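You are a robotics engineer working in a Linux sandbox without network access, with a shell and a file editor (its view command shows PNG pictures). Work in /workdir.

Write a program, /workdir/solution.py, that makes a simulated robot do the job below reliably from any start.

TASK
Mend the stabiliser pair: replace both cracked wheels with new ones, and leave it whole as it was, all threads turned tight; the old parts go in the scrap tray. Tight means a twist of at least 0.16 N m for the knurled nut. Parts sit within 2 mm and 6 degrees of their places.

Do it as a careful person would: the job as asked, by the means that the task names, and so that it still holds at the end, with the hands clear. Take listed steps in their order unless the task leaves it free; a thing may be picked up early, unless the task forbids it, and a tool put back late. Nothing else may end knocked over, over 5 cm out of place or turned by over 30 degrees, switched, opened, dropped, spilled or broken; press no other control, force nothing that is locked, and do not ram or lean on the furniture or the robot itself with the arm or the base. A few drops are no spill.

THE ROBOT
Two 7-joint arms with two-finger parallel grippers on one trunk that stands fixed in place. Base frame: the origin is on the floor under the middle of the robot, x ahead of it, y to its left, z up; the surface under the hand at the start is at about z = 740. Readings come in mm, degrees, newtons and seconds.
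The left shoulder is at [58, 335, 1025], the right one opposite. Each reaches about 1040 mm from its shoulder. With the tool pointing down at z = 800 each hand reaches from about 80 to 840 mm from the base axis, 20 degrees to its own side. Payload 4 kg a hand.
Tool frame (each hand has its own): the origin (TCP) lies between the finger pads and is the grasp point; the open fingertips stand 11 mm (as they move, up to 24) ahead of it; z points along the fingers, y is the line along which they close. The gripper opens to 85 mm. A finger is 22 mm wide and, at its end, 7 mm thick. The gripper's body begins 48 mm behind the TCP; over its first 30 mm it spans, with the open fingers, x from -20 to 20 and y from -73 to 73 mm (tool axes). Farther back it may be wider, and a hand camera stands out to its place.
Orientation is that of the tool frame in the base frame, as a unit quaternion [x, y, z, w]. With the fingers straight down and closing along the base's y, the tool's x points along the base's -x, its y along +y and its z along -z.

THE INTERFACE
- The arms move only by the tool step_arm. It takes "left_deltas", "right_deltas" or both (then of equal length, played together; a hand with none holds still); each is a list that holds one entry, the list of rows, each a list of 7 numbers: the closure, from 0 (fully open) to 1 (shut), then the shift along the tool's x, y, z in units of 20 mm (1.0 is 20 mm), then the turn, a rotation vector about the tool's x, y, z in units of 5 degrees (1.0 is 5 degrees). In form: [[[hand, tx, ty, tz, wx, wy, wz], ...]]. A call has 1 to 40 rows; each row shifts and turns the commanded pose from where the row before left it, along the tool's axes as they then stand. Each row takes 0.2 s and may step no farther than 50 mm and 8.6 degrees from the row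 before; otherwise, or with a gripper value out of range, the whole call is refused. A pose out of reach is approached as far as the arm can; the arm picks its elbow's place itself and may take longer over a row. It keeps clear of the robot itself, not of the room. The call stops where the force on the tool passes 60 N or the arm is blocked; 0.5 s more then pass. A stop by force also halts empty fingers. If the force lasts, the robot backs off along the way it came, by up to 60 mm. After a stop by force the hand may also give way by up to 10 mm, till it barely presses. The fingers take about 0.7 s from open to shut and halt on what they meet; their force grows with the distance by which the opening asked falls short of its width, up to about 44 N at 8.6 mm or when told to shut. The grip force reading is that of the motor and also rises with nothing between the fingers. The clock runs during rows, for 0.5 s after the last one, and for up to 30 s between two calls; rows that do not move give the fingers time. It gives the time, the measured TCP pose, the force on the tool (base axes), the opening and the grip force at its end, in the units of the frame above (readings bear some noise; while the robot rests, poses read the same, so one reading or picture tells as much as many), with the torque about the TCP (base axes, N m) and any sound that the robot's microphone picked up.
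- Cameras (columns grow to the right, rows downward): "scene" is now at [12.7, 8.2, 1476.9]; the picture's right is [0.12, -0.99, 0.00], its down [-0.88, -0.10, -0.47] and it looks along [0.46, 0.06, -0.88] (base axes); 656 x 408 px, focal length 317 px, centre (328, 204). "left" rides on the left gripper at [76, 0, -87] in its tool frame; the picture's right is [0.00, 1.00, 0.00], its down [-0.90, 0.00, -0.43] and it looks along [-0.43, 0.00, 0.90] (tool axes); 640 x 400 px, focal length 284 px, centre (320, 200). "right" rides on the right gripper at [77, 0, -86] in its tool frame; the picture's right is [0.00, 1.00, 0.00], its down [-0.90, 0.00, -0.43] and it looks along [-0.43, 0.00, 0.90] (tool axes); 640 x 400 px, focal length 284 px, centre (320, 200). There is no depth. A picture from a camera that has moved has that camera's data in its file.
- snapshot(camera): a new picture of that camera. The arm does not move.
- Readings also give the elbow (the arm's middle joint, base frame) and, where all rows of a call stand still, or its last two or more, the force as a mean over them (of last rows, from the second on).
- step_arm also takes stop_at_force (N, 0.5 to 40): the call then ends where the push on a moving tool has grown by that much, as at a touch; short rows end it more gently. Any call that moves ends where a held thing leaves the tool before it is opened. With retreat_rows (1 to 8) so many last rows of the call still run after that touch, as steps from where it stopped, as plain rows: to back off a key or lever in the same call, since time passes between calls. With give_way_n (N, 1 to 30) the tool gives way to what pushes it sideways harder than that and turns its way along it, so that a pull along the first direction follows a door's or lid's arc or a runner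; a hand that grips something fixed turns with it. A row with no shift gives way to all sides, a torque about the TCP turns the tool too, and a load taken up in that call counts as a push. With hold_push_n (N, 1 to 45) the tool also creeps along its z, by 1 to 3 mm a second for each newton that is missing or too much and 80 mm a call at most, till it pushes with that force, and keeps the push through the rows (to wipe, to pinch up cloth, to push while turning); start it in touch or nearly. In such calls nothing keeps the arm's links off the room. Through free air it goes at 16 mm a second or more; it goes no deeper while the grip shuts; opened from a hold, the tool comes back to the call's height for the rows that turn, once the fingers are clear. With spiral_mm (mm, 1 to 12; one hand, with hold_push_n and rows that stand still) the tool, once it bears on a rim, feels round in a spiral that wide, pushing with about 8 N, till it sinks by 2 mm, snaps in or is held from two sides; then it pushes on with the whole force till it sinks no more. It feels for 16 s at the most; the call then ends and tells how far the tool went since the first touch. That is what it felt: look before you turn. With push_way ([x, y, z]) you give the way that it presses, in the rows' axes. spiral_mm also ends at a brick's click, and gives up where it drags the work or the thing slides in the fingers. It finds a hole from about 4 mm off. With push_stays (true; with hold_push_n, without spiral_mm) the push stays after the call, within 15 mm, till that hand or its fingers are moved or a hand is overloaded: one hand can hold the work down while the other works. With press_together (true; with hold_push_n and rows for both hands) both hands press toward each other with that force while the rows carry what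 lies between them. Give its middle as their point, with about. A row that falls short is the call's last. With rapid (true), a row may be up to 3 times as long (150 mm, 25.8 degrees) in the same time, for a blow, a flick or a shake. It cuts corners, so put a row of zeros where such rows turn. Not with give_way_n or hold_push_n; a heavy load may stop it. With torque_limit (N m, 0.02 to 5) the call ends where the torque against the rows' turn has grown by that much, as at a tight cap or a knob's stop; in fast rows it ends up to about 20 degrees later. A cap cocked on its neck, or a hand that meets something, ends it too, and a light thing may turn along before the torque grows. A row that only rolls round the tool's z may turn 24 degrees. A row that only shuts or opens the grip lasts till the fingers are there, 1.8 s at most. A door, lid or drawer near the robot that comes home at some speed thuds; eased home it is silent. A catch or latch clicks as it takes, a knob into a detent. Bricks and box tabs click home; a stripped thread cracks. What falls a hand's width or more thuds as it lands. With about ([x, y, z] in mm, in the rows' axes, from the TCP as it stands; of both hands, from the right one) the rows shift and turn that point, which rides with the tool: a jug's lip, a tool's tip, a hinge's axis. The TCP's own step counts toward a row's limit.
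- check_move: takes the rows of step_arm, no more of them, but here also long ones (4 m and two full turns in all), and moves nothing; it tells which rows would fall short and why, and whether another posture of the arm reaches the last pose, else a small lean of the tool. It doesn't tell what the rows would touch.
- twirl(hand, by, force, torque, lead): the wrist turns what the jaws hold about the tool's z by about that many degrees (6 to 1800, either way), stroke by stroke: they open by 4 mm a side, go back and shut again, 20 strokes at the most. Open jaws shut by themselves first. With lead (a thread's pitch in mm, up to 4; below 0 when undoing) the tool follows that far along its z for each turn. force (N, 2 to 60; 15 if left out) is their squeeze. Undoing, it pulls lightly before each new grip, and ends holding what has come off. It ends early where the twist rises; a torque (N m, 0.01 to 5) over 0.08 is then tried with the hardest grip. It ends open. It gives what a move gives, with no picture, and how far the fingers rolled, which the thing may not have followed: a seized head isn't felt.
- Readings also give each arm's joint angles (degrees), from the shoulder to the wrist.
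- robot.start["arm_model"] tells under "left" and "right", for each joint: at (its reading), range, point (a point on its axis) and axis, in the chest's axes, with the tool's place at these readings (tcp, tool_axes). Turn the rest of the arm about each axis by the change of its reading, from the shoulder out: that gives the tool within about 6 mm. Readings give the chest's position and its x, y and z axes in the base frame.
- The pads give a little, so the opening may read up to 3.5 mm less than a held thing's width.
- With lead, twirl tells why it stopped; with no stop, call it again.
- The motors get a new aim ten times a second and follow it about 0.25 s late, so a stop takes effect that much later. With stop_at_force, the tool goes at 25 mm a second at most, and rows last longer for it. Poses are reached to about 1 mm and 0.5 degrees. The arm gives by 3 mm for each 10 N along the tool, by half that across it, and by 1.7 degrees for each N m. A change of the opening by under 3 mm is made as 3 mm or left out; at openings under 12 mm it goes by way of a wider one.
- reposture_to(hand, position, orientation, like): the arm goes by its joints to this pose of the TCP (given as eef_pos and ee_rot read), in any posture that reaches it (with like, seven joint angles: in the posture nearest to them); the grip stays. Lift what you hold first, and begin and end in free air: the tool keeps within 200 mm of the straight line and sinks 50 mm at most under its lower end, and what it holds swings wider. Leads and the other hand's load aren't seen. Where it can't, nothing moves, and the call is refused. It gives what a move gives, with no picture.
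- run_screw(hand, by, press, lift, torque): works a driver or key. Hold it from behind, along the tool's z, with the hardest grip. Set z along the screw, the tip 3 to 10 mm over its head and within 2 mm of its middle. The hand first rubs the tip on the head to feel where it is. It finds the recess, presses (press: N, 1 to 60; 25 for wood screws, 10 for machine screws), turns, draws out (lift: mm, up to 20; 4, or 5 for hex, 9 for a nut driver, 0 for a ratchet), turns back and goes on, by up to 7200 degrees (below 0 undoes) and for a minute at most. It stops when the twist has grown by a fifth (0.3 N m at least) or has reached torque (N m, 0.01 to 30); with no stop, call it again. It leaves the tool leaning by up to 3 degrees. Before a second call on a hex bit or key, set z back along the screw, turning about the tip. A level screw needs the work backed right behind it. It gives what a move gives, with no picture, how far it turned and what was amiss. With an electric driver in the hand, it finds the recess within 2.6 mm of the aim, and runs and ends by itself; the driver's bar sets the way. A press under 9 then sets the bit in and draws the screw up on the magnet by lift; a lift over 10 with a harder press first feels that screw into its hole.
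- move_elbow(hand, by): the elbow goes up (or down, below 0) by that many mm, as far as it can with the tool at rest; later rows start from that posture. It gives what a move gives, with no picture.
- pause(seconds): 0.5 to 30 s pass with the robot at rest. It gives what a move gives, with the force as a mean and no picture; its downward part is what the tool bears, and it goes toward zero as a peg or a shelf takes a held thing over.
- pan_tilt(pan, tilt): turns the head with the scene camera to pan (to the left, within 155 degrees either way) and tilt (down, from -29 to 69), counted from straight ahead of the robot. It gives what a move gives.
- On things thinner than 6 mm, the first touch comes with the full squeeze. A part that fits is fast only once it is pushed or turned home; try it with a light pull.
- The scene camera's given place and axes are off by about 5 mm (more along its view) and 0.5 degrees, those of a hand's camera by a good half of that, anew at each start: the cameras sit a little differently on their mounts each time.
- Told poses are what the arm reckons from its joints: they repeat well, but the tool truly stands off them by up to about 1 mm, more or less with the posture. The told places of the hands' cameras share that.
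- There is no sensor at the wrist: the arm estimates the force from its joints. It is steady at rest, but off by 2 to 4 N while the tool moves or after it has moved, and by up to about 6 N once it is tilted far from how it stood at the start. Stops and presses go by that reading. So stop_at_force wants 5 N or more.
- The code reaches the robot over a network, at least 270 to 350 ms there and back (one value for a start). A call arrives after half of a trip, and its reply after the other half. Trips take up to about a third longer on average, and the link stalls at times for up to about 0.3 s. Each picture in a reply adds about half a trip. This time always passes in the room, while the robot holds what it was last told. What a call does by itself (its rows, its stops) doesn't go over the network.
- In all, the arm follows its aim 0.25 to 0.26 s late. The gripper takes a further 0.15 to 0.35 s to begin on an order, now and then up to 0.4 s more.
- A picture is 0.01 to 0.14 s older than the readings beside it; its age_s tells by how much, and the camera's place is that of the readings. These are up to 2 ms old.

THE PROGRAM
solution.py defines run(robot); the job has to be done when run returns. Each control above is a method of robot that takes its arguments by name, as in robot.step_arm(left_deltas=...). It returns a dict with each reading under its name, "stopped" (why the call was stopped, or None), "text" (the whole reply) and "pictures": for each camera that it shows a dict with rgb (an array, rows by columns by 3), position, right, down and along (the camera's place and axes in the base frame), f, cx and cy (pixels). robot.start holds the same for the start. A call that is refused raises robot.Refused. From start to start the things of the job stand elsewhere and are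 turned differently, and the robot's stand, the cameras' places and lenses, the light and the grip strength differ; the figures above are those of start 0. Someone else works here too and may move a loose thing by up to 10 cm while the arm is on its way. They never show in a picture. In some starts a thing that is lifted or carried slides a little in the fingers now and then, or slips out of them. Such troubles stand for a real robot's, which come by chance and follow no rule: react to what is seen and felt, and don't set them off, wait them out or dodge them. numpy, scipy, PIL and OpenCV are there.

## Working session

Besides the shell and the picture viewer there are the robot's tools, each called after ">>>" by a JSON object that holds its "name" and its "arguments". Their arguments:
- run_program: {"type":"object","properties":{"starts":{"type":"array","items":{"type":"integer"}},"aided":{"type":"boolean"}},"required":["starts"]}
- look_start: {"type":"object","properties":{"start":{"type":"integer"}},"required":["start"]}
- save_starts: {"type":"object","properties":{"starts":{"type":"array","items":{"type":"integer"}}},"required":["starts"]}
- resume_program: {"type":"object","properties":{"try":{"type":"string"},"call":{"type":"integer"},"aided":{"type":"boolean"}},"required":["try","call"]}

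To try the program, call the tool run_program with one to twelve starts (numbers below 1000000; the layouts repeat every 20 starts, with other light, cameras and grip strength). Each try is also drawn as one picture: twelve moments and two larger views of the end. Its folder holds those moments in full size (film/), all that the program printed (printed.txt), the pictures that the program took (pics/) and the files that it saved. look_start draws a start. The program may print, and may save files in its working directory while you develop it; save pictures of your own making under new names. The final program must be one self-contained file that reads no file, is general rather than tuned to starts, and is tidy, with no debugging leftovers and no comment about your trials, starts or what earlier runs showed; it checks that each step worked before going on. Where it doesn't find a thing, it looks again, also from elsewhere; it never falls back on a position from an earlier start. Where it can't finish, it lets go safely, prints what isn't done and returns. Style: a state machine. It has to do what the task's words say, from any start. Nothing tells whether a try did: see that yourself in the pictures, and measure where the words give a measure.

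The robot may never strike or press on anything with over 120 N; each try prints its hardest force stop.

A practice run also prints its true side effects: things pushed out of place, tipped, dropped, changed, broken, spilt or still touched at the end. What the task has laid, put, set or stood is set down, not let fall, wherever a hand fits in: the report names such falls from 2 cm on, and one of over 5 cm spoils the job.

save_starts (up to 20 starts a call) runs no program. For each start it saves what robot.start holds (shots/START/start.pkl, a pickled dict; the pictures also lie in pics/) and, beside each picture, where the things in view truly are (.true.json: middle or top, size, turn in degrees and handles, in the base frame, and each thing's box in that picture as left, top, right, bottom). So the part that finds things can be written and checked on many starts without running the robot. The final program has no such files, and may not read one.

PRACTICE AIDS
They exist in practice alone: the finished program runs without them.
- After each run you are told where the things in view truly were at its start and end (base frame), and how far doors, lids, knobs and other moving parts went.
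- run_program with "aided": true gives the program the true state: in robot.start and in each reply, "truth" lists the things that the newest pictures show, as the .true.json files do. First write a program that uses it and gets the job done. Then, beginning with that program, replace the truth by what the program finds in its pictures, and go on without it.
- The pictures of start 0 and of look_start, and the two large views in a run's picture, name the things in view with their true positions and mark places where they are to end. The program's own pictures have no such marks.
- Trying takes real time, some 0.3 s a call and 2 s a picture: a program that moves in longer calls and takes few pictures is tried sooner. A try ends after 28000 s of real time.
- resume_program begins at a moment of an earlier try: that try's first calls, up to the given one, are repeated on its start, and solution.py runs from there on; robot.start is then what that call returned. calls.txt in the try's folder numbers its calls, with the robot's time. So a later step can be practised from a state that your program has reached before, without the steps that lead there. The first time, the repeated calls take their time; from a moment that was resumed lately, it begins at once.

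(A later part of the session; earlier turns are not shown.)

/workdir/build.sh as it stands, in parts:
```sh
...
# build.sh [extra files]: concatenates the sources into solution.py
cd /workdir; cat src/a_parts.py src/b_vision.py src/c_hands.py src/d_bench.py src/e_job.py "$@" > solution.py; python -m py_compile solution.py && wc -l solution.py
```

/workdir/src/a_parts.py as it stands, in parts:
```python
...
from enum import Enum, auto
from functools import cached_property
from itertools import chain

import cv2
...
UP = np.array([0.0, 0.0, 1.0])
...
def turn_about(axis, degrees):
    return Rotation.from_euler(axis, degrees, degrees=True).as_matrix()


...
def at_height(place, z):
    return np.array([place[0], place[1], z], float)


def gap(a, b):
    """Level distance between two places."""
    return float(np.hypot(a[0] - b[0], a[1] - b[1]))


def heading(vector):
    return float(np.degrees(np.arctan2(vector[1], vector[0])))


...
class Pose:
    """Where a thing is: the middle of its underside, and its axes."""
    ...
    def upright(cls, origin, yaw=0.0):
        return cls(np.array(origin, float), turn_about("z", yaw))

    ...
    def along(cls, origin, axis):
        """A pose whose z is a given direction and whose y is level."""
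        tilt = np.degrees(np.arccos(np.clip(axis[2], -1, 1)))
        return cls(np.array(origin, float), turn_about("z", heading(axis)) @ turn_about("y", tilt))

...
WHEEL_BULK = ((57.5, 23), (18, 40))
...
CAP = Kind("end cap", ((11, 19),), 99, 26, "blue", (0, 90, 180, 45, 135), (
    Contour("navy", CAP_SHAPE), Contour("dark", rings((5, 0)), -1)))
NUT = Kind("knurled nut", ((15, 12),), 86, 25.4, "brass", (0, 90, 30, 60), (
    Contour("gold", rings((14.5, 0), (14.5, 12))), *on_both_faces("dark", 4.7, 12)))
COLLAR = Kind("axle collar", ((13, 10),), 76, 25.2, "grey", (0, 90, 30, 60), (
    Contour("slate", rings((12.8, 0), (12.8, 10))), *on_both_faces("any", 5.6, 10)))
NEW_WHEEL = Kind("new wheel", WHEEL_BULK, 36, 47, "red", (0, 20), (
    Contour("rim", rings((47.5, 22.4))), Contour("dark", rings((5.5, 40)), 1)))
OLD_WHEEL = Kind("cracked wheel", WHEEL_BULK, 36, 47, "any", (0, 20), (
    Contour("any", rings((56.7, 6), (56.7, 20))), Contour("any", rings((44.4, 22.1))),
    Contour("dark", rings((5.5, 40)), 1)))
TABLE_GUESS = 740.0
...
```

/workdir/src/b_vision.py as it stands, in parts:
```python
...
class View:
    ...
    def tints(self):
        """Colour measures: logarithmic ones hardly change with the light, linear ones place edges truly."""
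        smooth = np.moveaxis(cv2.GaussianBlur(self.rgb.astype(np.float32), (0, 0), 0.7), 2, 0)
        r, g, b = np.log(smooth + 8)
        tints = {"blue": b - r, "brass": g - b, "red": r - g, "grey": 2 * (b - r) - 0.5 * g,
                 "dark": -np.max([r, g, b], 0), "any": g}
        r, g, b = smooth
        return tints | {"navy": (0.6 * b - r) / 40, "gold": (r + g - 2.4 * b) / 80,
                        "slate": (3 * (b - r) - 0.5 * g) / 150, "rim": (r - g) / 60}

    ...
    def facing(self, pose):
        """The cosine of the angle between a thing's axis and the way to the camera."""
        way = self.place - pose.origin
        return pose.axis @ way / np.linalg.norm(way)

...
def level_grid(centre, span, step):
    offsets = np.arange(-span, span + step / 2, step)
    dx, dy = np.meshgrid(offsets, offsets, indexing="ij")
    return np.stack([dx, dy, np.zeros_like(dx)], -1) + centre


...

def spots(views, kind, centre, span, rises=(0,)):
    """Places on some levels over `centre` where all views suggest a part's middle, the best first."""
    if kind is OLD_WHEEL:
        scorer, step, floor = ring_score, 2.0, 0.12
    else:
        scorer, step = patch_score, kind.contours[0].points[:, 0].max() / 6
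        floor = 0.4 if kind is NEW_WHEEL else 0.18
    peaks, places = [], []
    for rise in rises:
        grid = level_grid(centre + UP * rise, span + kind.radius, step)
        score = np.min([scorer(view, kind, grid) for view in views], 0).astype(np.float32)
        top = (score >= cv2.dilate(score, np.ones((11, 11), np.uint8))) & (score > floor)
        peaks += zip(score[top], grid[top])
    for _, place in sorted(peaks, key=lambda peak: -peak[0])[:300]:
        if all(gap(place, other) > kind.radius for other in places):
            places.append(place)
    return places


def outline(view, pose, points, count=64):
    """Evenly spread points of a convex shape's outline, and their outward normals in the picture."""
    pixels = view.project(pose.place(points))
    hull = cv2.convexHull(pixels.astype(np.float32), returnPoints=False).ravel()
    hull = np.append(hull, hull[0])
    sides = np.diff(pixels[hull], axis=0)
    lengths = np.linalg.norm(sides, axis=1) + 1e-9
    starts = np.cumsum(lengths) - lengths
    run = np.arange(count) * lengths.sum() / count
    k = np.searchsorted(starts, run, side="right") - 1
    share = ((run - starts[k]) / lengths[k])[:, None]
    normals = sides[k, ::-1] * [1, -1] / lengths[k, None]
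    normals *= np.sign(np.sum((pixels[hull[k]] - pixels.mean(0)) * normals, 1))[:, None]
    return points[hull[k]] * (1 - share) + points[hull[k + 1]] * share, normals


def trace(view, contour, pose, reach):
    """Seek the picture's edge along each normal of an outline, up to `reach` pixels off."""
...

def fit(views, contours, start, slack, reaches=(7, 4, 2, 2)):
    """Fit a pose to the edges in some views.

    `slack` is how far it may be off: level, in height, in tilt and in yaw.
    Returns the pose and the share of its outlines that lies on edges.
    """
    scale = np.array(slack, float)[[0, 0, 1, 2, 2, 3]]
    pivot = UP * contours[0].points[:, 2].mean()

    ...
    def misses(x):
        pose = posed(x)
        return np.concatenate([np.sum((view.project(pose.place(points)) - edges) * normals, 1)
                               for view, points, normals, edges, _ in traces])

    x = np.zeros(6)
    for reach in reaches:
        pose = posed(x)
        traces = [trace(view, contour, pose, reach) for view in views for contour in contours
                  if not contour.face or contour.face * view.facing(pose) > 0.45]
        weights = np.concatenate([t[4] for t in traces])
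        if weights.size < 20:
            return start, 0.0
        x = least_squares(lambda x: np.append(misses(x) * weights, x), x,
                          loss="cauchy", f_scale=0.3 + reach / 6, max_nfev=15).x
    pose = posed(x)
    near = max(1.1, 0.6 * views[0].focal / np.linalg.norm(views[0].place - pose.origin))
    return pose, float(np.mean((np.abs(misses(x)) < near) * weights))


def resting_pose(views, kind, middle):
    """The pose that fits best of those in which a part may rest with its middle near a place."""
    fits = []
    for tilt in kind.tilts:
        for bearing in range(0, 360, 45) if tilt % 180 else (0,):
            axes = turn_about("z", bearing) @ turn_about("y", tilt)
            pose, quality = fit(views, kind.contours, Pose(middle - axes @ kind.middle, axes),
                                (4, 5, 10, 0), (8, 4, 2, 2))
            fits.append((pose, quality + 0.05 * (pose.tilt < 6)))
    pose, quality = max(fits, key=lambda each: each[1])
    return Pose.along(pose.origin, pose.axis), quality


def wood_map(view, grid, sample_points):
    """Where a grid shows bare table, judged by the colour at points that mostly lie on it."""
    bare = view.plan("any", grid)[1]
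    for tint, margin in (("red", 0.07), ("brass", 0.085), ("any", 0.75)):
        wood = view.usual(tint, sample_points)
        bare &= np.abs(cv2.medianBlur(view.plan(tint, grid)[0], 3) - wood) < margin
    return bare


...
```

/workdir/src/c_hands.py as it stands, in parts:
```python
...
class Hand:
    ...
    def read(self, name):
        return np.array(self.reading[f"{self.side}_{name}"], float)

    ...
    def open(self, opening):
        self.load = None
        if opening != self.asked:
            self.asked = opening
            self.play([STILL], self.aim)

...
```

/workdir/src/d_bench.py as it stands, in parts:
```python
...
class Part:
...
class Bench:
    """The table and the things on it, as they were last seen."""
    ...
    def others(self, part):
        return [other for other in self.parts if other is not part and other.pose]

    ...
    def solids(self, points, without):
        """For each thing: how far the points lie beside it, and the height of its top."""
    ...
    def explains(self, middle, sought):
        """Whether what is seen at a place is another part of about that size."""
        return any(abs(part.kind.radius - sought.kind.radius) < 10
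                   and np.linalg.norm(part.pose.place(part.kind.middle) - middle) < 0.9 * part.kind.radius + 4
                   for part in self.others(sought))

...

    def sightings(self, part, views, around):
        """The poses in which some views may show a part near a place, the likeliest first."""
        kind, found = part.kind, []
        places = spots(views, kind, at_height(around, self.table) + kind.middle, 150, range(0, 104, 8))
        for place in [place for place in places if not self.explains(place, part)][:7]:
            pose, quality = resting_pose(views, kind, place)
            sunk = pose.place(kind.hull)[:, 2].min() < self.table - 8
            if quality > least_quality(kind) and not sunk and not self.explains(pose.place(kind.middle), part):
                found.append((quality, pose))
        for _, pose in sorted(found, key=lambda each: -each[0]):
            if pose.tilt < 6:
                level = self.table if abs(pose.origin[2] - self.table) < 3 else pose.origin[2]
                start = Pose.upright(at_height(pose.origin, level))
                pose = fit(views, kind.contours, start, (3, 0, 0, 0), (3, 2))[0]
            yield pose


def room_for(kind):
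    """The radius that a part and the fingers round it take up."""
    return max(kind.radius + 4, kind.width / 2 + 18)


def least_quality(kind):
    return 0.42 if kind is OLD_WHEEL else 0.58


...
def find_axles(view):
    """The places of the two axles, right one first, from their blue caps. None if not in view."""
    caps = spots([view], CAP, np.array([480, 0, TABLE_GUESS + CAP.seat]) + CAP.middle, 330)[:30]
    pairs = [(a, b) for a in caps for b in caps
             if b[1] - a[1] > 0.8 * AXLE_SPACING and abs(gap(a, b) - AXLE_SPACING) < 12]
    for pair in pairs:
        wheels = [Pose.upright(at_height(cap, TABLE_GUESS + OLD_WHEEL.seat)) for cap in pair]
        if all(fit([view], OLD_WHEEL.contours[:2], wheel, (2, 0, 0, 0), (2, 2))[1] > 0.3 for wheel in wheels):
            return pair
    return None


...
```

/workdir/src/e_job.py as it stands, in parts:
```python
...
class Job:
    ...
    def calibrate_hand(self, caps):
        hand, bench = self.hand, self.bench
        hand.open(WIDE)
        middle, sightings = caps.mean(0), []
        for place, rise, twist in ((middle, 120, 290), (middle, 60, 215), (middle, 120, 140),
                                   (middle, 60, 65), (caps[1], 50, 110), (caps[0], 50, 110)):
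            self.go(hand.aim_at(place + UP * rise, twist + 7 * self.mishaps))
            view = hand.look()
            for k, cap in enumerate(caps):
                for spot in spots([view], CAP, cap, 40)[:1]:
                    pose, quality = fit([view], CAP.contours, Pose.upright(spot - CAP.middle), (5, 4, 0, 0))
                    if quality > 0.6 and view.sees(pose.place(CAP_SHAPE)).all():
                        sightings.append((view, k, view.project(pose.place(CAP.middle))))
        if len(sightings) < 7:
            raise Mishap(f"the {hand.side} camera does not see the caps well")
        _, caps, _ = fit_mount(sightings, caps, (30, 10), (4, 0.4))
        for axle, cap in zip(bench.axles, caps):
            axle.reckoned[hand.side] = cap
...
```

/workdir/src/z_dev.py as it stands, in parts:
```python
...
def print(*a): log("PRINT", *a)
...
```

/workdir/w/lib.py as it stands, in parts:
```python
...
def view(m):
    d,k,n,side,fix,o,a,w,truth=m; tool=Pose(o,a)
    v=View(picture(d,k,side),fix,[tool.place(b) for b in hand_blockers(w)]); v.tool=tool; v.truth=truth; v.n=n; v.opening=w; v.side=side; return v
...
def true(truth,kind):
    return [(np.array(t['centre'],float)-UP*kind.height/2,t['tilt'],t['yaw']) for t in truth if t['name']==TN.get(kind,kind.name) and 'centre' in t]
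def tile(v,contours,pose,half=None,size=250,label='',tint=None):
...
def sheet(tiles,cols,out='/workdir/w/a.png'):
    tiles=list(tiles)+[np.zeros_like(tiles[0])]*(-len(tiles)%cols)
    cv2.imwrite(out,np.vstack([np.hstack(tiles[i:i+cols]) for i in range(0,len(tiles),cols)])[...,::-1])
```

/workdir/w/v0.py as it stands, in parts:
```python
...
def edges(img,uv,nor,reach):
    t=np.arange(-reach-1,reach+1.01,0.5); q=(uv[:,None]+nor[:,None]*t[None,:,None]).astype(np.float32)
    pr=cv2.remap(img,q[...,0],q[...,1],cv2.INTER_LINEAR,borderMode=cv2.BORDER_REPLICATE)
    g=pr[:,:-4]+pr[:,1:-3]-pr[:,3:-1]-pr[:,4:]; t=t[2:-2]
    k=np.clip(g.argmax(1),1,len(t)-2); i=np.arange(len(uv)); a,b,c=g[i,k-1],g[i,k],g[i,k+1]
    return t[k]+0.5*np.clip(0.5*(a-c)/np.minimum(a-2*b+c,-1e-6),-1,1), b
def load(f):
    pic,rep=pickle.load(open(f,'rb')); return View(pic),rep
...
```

```bash
cd /workdir && python - <<'EOF'
p='src/a_parts.py'; s=open(p).read()
s=s.replace('76, 25.2, "grey"','76, 25.2, "slate"')
open(p,'w').write(s)
p='src/b_vision.py'; s=open(p).read()
s=s.replace('"slate": (3 * (b - r) - 0.5 * g) / 150','"slate": (4.5 * b - r - 4 * g) / 150')
s=s.replace('''    """Places on some levels over `centre` where all views suggest a part's middle, the best first."""''','''    """Places on some levels over `centre` where most views suggest a part's middle, the best first."""''')
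s=s.replace('''        score = np.min([scorer(view, kind, grid) for view in views], 0).astype(np.float32)
''','''        score = np.sort([scorer(view, kind, grid) for view in views], 0)[(len(views) - 1) // 2].astype(np.float32)
''')
s=s.replace('''def fit(views, contours,''','''def showing(views, contours, pose):
    return [(view, contour) for view in views for contour in contours
            if not contour.face or contour.face * view.facing(pose) > 0.45]


def fit(views, contours,''')
s=s.replace('''        traces = [trace(view, contour, pose, reach) for view in views for contour in contours
                  if not contour.face or contour.face * view.facing(pose) > 0.45]
''','''        traces = [trace(view, contour, pose, reach) for view, contour in showing(views, contours, pose)]
''')
a=s.index('def resting_pose('); b=s.index('def wood_map(')
s=s[:a]+'''def resting_pose(views, kind, middle):
    """Of the poses in which a part may rest near a place, the one that explains most edges."""
    best, evidence = None, -np.inf
    for tilt in kind.tilts:
        for bearing in range(0, 360, 60) if tilt % 180 else (0,):
            axes = turn_about("z", bearing) @ turn_about("y", tilt)
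            pose, quality = fit(views, kind.contours, Pose(middle - axes @ kind.middle, axes),
                                (4, 5, 15, 0), (8, 4, 2, 2))
            support = (quality - 0.5) * len(showing(views, kind.contours, pose))
            if support > evidence:
                best, evidence = (pose, quality), support
    pose, quality = best
    if kind in (NUT, COLLAR) and pose.tilt > 90:
        return Pose.along(pose.place(UP * kind.height), -pose.axis), quality
    return Pose.along(pose.origin, pose.axis), quality


'''+s[b:]
open(p,'w').write(s)
p='src/d_bench.py'; s=open(p).read()
a=s.index('    def sightings('); b=s.index('def room_for(')
s=s[:a]+'''    def could_rest(self, part, pose):
        """Whether a pose is neither up in the air nor inside the table or a wheel."""
        hull, middle = pose.place(part.kind.hull), pose.place(part.kind.middle)
        ground = max([self.table] + [top for beside, top in self.solids(hull, part) if beside.min() < 3])
        buried = any(other.kind.bulk is WHEEL_BULK and middle[2] < other.pose.origin[2] + 18
                     and gap(middle, other.pose.origin) < other.kind.radius for other in self.others(part))
        return self.table - 6 < hull[:, 2].min() < ground + 5 and not buried

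    def sightings(self, part, views, around):
        """The poses in which some views may show a part near a place, the likeliest first."""
        kind, found = part.kind, []
        places = spots(views, kind, at_height(around, self.table) + kind.middle, 150, range(0, 104, 8))
        for place in [place for place in places if not self.explains(place, part)][:8]:
            pose, quality = resting_pose(views, kind, place)
            if (quality > least_quality(kind) and self.could_rest(part, pose)
                    and not self.explains(pose.place(kind.middle), part)):
                found.append((quality, pose))
                if quality > 0.9:
                    break
        for _, pose in sorted(found, key=lambda each: -each[0]):
            yield self.levelled(kind, pose, views)

    def levelled(self, kind, pose, views):
        """A pose made exact where the part stands upright."""
        if pose.tilt > (4 if kind.bulk is WHEEL_BULK else 10):
            return pose
        middle = pose.place(kind.middle) - kind.middle
        level = self.table if abs(middle[2] - self.table) < 3 else middle[2]
        return fit(views, kind.contours, Pose.upright(at_height(middle, level)), (3, 0, 0, 0), (3, 2))[0]


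'''+s[b:]
open(p,'w').write(s)
EOF
cat > w/t18.py <<'EOF'
# whole search step on saved views
exec(open('w/lib.py').read())
from multiprocessing import Pool
D=pickle.load(open('w/set.pkl','rb')); K=(CAP,NUT,COLLAR,OLD_WHEEL,NEW_WHEEL)
def one(i):
    run,st,ax,ms=D[i]; k=[k for k in K if k.name in st][0]
    b=Bench(*[at_height(a,852) for a in ax]); b.parts=[]
    tr={}
    for m in ms:
        for kk in K:
            for o,t,y in true(m[-1],kk):
                if all(gap(o,p[0])>4 or abs(o[2]-p[0][2])>4 for p in tr.get(kk,[])): tr.setdefault(kk,[]).append((o,t))
    th=[t for m in ms for t in m[-1] if t['name']=='scrap tray' and 'centre' in t]
    b.tray=Pose.upright(at_height(th[0]['centre'],740),th[0]['yaw']) if th else Pose.upright([2000,0,740])
    here=ms[0][5]; c=sorted([p for p in tr.get(k,[]) if gap(p[0],here)<190 and (min(gap(p[0],a) for a in ax)>4)],key=lambda p:(p[1]==0,gap(p[0],here)))
    for kk in K:
        for o,t in tr.get(kk,[]):
            if not (c and o is c[0][0]): b.parts.append(Part(kk,b.axles[0],Pose.upright(o),False,True))
    part=Part(k,b.axles[0],None,False,False); vs=[view(m) for m in ms]; t0=time.time()
    global resting_pose
    Q=[]; rp=resting_pose
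    def spy(*a): r=rp(*a); Q.append(r); return r
    resting_pose=spy; S=list(b.sightings(part,vs,here)); resting_pose=rp
    mid=lambda p:p.place(UP*k.height/2); tm=c[0][0]+UP*k.height/2 if c else np.array([9e3,0,0])
    good=[(round(q,2),round(p.tilt)) for p,q in Q if np.linalg.norm(mid(p)-tm)<8][:1]
    bad=[(round(q,2),mid(p).round().astype(int).tolist()) for p,q in Q if np.linalg.norm(mid(p)-tm)>=8 and q>0.45 and b.could_rest(part,p) and not b.explains(mid(p),part)]
    res='none' if not S else 'OK' if np.linalg.norm(mid(S[0])-tm)<4 else 'WRONG'
    return i,run,k.name,(c[0][1],round(gap(tm,here)),int(tm[2])) if c else None,res,good,sorted(bad)[-1:],round(time.time()-t0)
if __name__=='__main__':
    idx=[]; seen=set()
    for i,(run,st,ax,ms) in enumerate(D):
        key=(run,st[:30],tuple((ms[0][5]/40).round()),round(heading(ms[0][6][:,0])/40))
        if key not in seen and (len(sys.argv)<2 or any(a in st for a in sys.argv[1:])): seen.add(key); idx.append(i)
    n=0
    for r in Pool(2).imap(one,idx):
        if r[4]=='none' and r[3] is None and not r[6] or r[4]=='OK' and r[5] and r[5][0][0]>0.85 and not r[6]: n+=1
        else: print(*r)
    print('plain',n)
EOF
OMP_NUM_THREADS=1 timeout 570 python w/t18.py collar "end cap"
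```

```text
6 012_start13 end cap None none [] [(0.48, [517, 61, 767])] 11
15 012_start14 end cap None none [] [(0.51, [468, 80, 767])] 11
24 013_start10 end cap None none [] [(0.46, [516, -115, 771])] 3
25 013_start10 end cap None none [] [(0.46, [518, -116, 772])] 4
27 013_start10 end cap (90, 9, 751) OK [(0.77, 105)] [] 2
30 013_start12 axle collar (134, 39, 807) none [] [(0.46, [230, -42, 750])] 11
35 013_start15 axle collar (0, 30, 745) OK [(0.96, 3)] [(0.7, [526, 19, 780])] 5
40 013_start15 axle collar None WRONG [] [(0.6, [274, -140, 748])] 9
42 013_start15 axle collar None WRONG [] [(0.73, [274, -142, 749])] 9
43 013_start15 axle collar None WRONG [] [(0.82, [336, -85, 745])] 10
44 013_start15 axle collar None WRONG [] [(0.84, [336, -85, 745])] 9
45 013_start15 axle collar None WRONG [] [(0.79, [336, -85, 746])] 9
75 013_start16 axle collar (90, 104, 753) none [] [] 9
77 013_start16 axle collar (90, 40, 753) none [] [] 10
79 013_start16 axle collar (90, 122, 753) OK [(0.77, 88)] [(0.52, [517, 0, 758])] 10
82 013_start17 axle collar (87, 49, 812) OK [(0.77, 88)] [(0.52, [397, -35, 797])] 9
83 013_start17 axle collar (87, 51, 812) OK [(0.82, 88)] [(0.54, [515, 19, 774])] 10
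86 013_start17 axle collar (180, 34, 799) OK [(0.7, 5)] [] 7
87 013_start17 axle collar (180, 34, 799) none [] [(0.57, [544, 249, 770])] 14
88 013_start17 axle collar (180, 2, 799) none [] [(0.57, [519, 44, 775])] 9
89 013_start17 axle collar (180, 2, 799) OK [(0.76, 3)] [(0.52, [552, 248, 763])] 8
91 013_start17 axle collar (180, 150, 799) WRONG [] [(0.6, [430, -43, 752])] 15
92 013_start17 axle collar (180, 150, 799) none [] [(0.53, [517, 51, 771])] 8
93 013_start17 axle collar (180, 146, 799) none [] [(0.5, [519, 48, 770])] 8
94 013_start17 axle collar (180, 146, 799) none [] [(0.46, [519, 33, 757])] 14
95 013_start17 axle collar (180, 160, 799) none [] [(0.53, [712, 242, 786])] 9
96 013_start17 axle collar (180, 160, 799) none [] [] 10
97 013_start17 axle collar (180, 174, 799) none [] [] 11
98 013_start17 axle collar (180, 175, 799) none [] [(0.56, [517, 164, 770])] 10
105 013_start19 axle collar (0, 5, 745) none [(0.55, 77)] [] 10
109 013_start19 axle collar (0, 4, 745) OK [(0.78, 5)] [(0.47, [521, 67, 761])] 8
110 013_start19 axle collar (0, 77, 745) none [] [] 8
111 013_start19 axle collar (0, 78, 745) OK [(0.72, 3)] [] 11
112 013_start19 axle collar (0, 84, 745) OK [(0.85, 2)] [] 8
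114 013_start19 axle collar (0, 119, 745) none [] [] 13
115 013_start19 axle collar None none [] [(0.54, [519, 51, 770])] 13
116 013_start19 axle collar None none [] [(0.47, [519, 57, 768])] 11
117 013_start19 axle collar None none [] [(0.47, [585, -30, 805])] 13
118 013_start19 axle collar None none [] [(0.48, [688, 69, 764])] 9
119 013_start19 axle collar None none [] [(0.48, [515, 44, 756])] 14
120 013_start19 axle collar None none [] [(0.45, [593, 135, 802])] 9
125 013_start19 axle collar (0, 187, 745) OK [(0.84, 5)] [(0.49, [579, 138, 820])] 12
127 013_start19 axle collar None none [] [(0.52, [697, 162, 801])] 9
129 013_start19 axle collar None none [] [(0.52, [712, 222, 805])] 16
132 013_start9 end cap None none [] [(0.47, [665, 114, 771])] 2
135 013_start9 end cap None none [] [(0.54, [665, 114, 768])] 4
plain 20
```

```bash
cd /workdir && python - <<'EOF'
p='src/b_vision.py'; s=open(p).read()
a=s.index('def spots('); b=s.index('def outline(')
s=s[:a]+'''def spots(views, kind, centre, span, rises=(0,), possible=lambda place: True):
    """Places on some levels over `centre` where most views suggest a part's middle, the best first."""
    if kind is OLD_WHEEL:
        scorer, step, floor = ring_score, 2.0, 0.12
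    else:
        scorer, step = patch_score, kind.contours[0].points[:, 0].max() / 6
        floor = 0.4 if kind is NEW_WHEEL else 0.18
    peaks, places = [], []
    for rise in rises:
        grid = level_grid(centre + UP * rise, span + kind.radius, step)
        scores = np.sort([scorer(view, kind, grid) for view in views], 0).astype(np.float32)
        score = scores[(len(views) - 1) // 2]
        top = (score >= cv2.dilate(score, np.ones((11, 11), np.uint8))) & (score > floor)
        peaks += zip(score[top], grid[top])
    for _, place in sorted(peaks, key=lambda peak: -peak[0])[:600]:
        if all(gap(place, other) > kind.radius for other in places) and possible(place):
            places.append(place)
            yield place


'''+s[b:]
open(p,'w').write(s)
p='src/d_bench.py'; s=open(p).read()
a=s.index('    def could_rest('); b=s.index('    def levelled(')
s=s[:a]+'''    def could_be(self, part, middle):
        """Whether a part's middle may be at a place: not up in the air, in a wheel or in another part."""
        radius = part.kind.radius
        ground = max([self.table] + [top for beside, top in self.solids(middle[None], part) if beside < radius])
        buried = any(other.kind.bulk is WHEEL_BULK and middle[2] < other.pose.origin[2] + 19
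                     and gap(middle, other.pose.origin) < other.kind.radius + 4 for other in self.others(part))
        return middle[2] < ground + radius + 5 and not buried and not self.explains(middle, part)

    def sightings(self, part, views, around):
        """The poses in which some views may show a part near a place, the likeliest first."""
        kind, found = part.kind, []
        centre, possible = at_height(around, self.table) + kind.middle, partial(self.could_be, part)
        for place in islice(spots(views, kind, centre, 150, range(0, 104, 8), possible), 8):
            pose, quality = resting_pose(views, kind, place)
            sunk = pose.place(kind.hull)[:, 2].min() < self.table - 6
            if quality > least_quality(kind) and not sunk and possible(pose.place(kind.middle)):
                found.append((quality, pose))
                if quality > 0.85:
                    break
        for _, pose in sorted(found, key=lambda each: -each[0]):
            yield self.levelled(kind, pose, views)

'''+s[b:]
s=s.replace("caps = spots([view], CAP, np.array([480, 0, TABLE_GUESS + CAP.seat]) + CAP.middle, 330)[:30]","caps = list(islice(spots([view], CAP, np.array([480, 0, TABLE_GUESS + CAP.seat]) + CAP.middle, 330), 30))")
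open(p,'w').write(s)
p='src/a_parts.py'; s=open(p).read()
s=s.replace("from functools import cached_property\nfrom itertools import chain\n","from functools import cached_property, partial\nfrom itertools import chain, islice\n")
open(p,'w').write(s)
p='src/e_job.py'; s=open(p).read()
s=s.replace("for spot in spots([view], CAP, cap, 40)[:1]:","for spot in islice(spots([view], CAP, cap, 40), 1):")
open(p,'w').write(s)
p='w/t18.py'; s=open(p).read()
s=s.replace("b.could_rest(part,p) and not b.explains(mid(p),part)","b.could_be(part,mid(p))").replace("q>0.45","q>0.55").replace("gap(p[0],here)<190","gap(p[0],here)<190")
s=s.replace("if r[4]=='none' and r[3] is None and not r[6]","if r[4]=='none' and (r[3] is None or r[3][1]>140) and not r[6]")
open(p,'w').write(s)
EOF
OMP_NUM_THREADS=1 timeout 570 python w/t18.py
```

```text
1 012_start11 new wheel (0, 3, 760) OK [(0.71, 1)] [] 1
4 012_start13 new wheel (0, 8, 760) OK [(0.82, 0)] [] 1
5 012_start13 new wheel (0, 11, 760) OK [(0.8, 0)] [] 1
13 012_start14 new wheel (0, 5, 760) OK [(0.68, 1)] [] 1
14 012_start14 new wheel (0, 3, 760) OK [(0.77, 1)] [] 1
27 013_start10 end cap (90, 9, 751) OK [(0.77, 105)] [] 1
30 013_start12 axle collar (134, 39, 807) none [] [] 10
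34 013_start15 knurled nut None WRONG [] [(1.0, [273, -81, 746])] 2
35 013_start15 axle collar (0, 30, 745) OK [(0.96, 3)] [(0.7, [526, 19, 780])] 5
40 013_start15 axle collar None none [] [(0.64, [273, -140, 748])] 13
42 013_start15 axle collar None WRONG [] [(0.73, [274, -142, 749])] 12
43 013_start15 axle collar None WRONG [] [(0.82, [336, -85, 745])] 13
44 013_start15 axle collar None WRONG [] [(0.84, [336, -85, 745])] 9
45 013_start15 axle collar None WRONG [] [(0.79, [336, -85, 746])] 10
77 013_start16 axle collar (90, 40, 753) none [] [(0.57, [520, -119, 772])] 9
79 013_start16 axle collar (90, 122, 753) OK [(0.77, 88)] [] 11
82 013_start17 axle collar (87, 49, 812) OK [(0.77, 88)] [] 10
83 013_start17 axle collar (87, 51, 812) OK [(0.82, 88)] [] 13
86 013_start17 axle collar (180, 34, 799) OK [(0.7, 5)] [] 7
87 013_start17 axle collar (180, 34, 799) OK [(0.72, 6)] [] 14
88 013_start17 axle collar (180, 2, 799) none [] [(0.57, [519, 44, 775])] 8
89 013_start17 axle collar (180, 2, 799) OK [(0.76, 3)] [] 10
91 013_start17 axle collar (180, 150, 799) WRONG [] [(0.6, [430, -43, 752])] 15
96 013_start17 axle collar (180, 160, 799) WRONG [] [(0.6, [535, 311, 762])] 10
98 013_start17 axle collar (180, 175, 799) none [] [(0.56, [517, 164, 770])] 9
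105 013_start19 axle collar (0, 5, 745) none [(0.55, 77)] [] 10
109 013_start19 axle collar (0, 4, 745) OK [(0.78, 5)] [] 13
110 013_start19 axle collar (0, 77, 745) OK [(0.71, 6)] [] 13
111 013_start19 axle collar (0, 78, 745) OK [(0.72, 3)] [] 12
112 013_start19 axle collar (0, 84, 745) OK [(0.85, 2)] [] 7
114 013_start19 axle collar (0, 119, 745) none [] [] 13
117 013_start19 axle collar None none [] [(0.68, [625, -226, 709])] 13
125 013_start19 axle collar (0, 187, 745) OK [(0.84, 5)] [] 12
130 013_start9 knurled nut (90, 12, 755) OK [(0.72, 75)] [] 1
131 013_start9 cracked wheel (22, 68, 780) OK [(0.79, 22)] [] 6
152 013_start9 knurled nut None WRONG [] [(0.87, [461, 126, 746])] 1
153 013_start9 new wheel None WRONG [] [(0.96, [701, 314, 761])] 0
plain 77
```

```bash
cd /workdir && python - <<'EOF'
p='src/d_bench.py'; s=open(p).read()
s=s.replace('''            pose, quality = resting_pose(views, kind, place)
            sunk''','''            pose, quality = resting_pose(views, kind, place)
            if 0.5 < quality < 0.85:
                again = resting_pose(views, kind, pose.place(kind.middle))
                pose, quality = max((pose, quality), again, key=lambda each: each[1])
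            sunk''')
s=s.replace("return 0.42 if kind is OLD_WHEEL else 0.58","return 0.45 if kind is OLD_WHEEL else 0.6")
open(p,'w').write(s)
EOF
cat > w/t19.py <<'EOF'
exec(open('w/lib.py').read())
D=pickle.load(open('w/set.pkl','rb')); T=[]
for i,k in ((27,CAP),(130,NUT),(30,COLLAR),(77,COLLAR),(88,COLLAR)):
    run,st,ax,ms=D[i]; vs=[view(m) for m in ms]
    o,t,y=min([x for x in true(ms[0][-1],k) if x[1]>0],key=lambda x:gap(x[0],ms[0][5])); c=o+UP*k.height/2
    o2=min([x for x in true(ms[1][-1],k) if x[1]>0] or [(o*0,)],key=lambda x:gap(x[0],o))[0]
    sp=list(islice(spots(vs,k,at_height(ms[0][5],740)+k.middle,150,range(0,104,8)),60))
    j=int(np.argmin([gap(p,c) for p in sp])); p,q=resting_pose(vs,k,sp[j]); p2,q2=resting_pose(vs,k,p.place(k.middle))
    print(i,k.name,'moved',o2-o,'rank',j,'spot off',sp[j]-c,'fit',round(p.tilt),round(q,2),p.place(UP*k.height/2)-c,'again',round(p2.tilt),round(q2,2))
    for v in vs: T.append(tile(v,k.contours[:1],p2,size=200))
sheet(T,6)
EOF
python w/t19.py
```

```text
27 end cap moved [0. 0. 0.] rank 0 spot off [-1.    0.3   2.63] fit 105 0.77 [-0.83  0.27 -1.08] again 105 0.78
130 knurled nut moved [0. 0. 0.] rank 0 spot off [ 1.47 -0.28 -9.  ] fit 75 0.72 [-0.88  0.43 -1.87] again 89 0.91
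30 axle collar moved [0. 0. 0.] rank 7 spot off [ 3.9   3.47 -6.  ] fit 89 0.29 [ 0.69  3.54 -8.84] again 43 0.63
77 axle collar moved [0. 0. 0.] rank 11 spot off [ 2.9   0.33 -8.  ] fit 88 0.71 [-0.06 -0.93 -1.03] again 74 0.72
88 axle collar moved [0. 0. 0.] rank 11 spot off [ 1.3   1.57 10.  ] fit 3 0.74 [ 0.1  -0.52 -1.3 ] again 3 0.74
```

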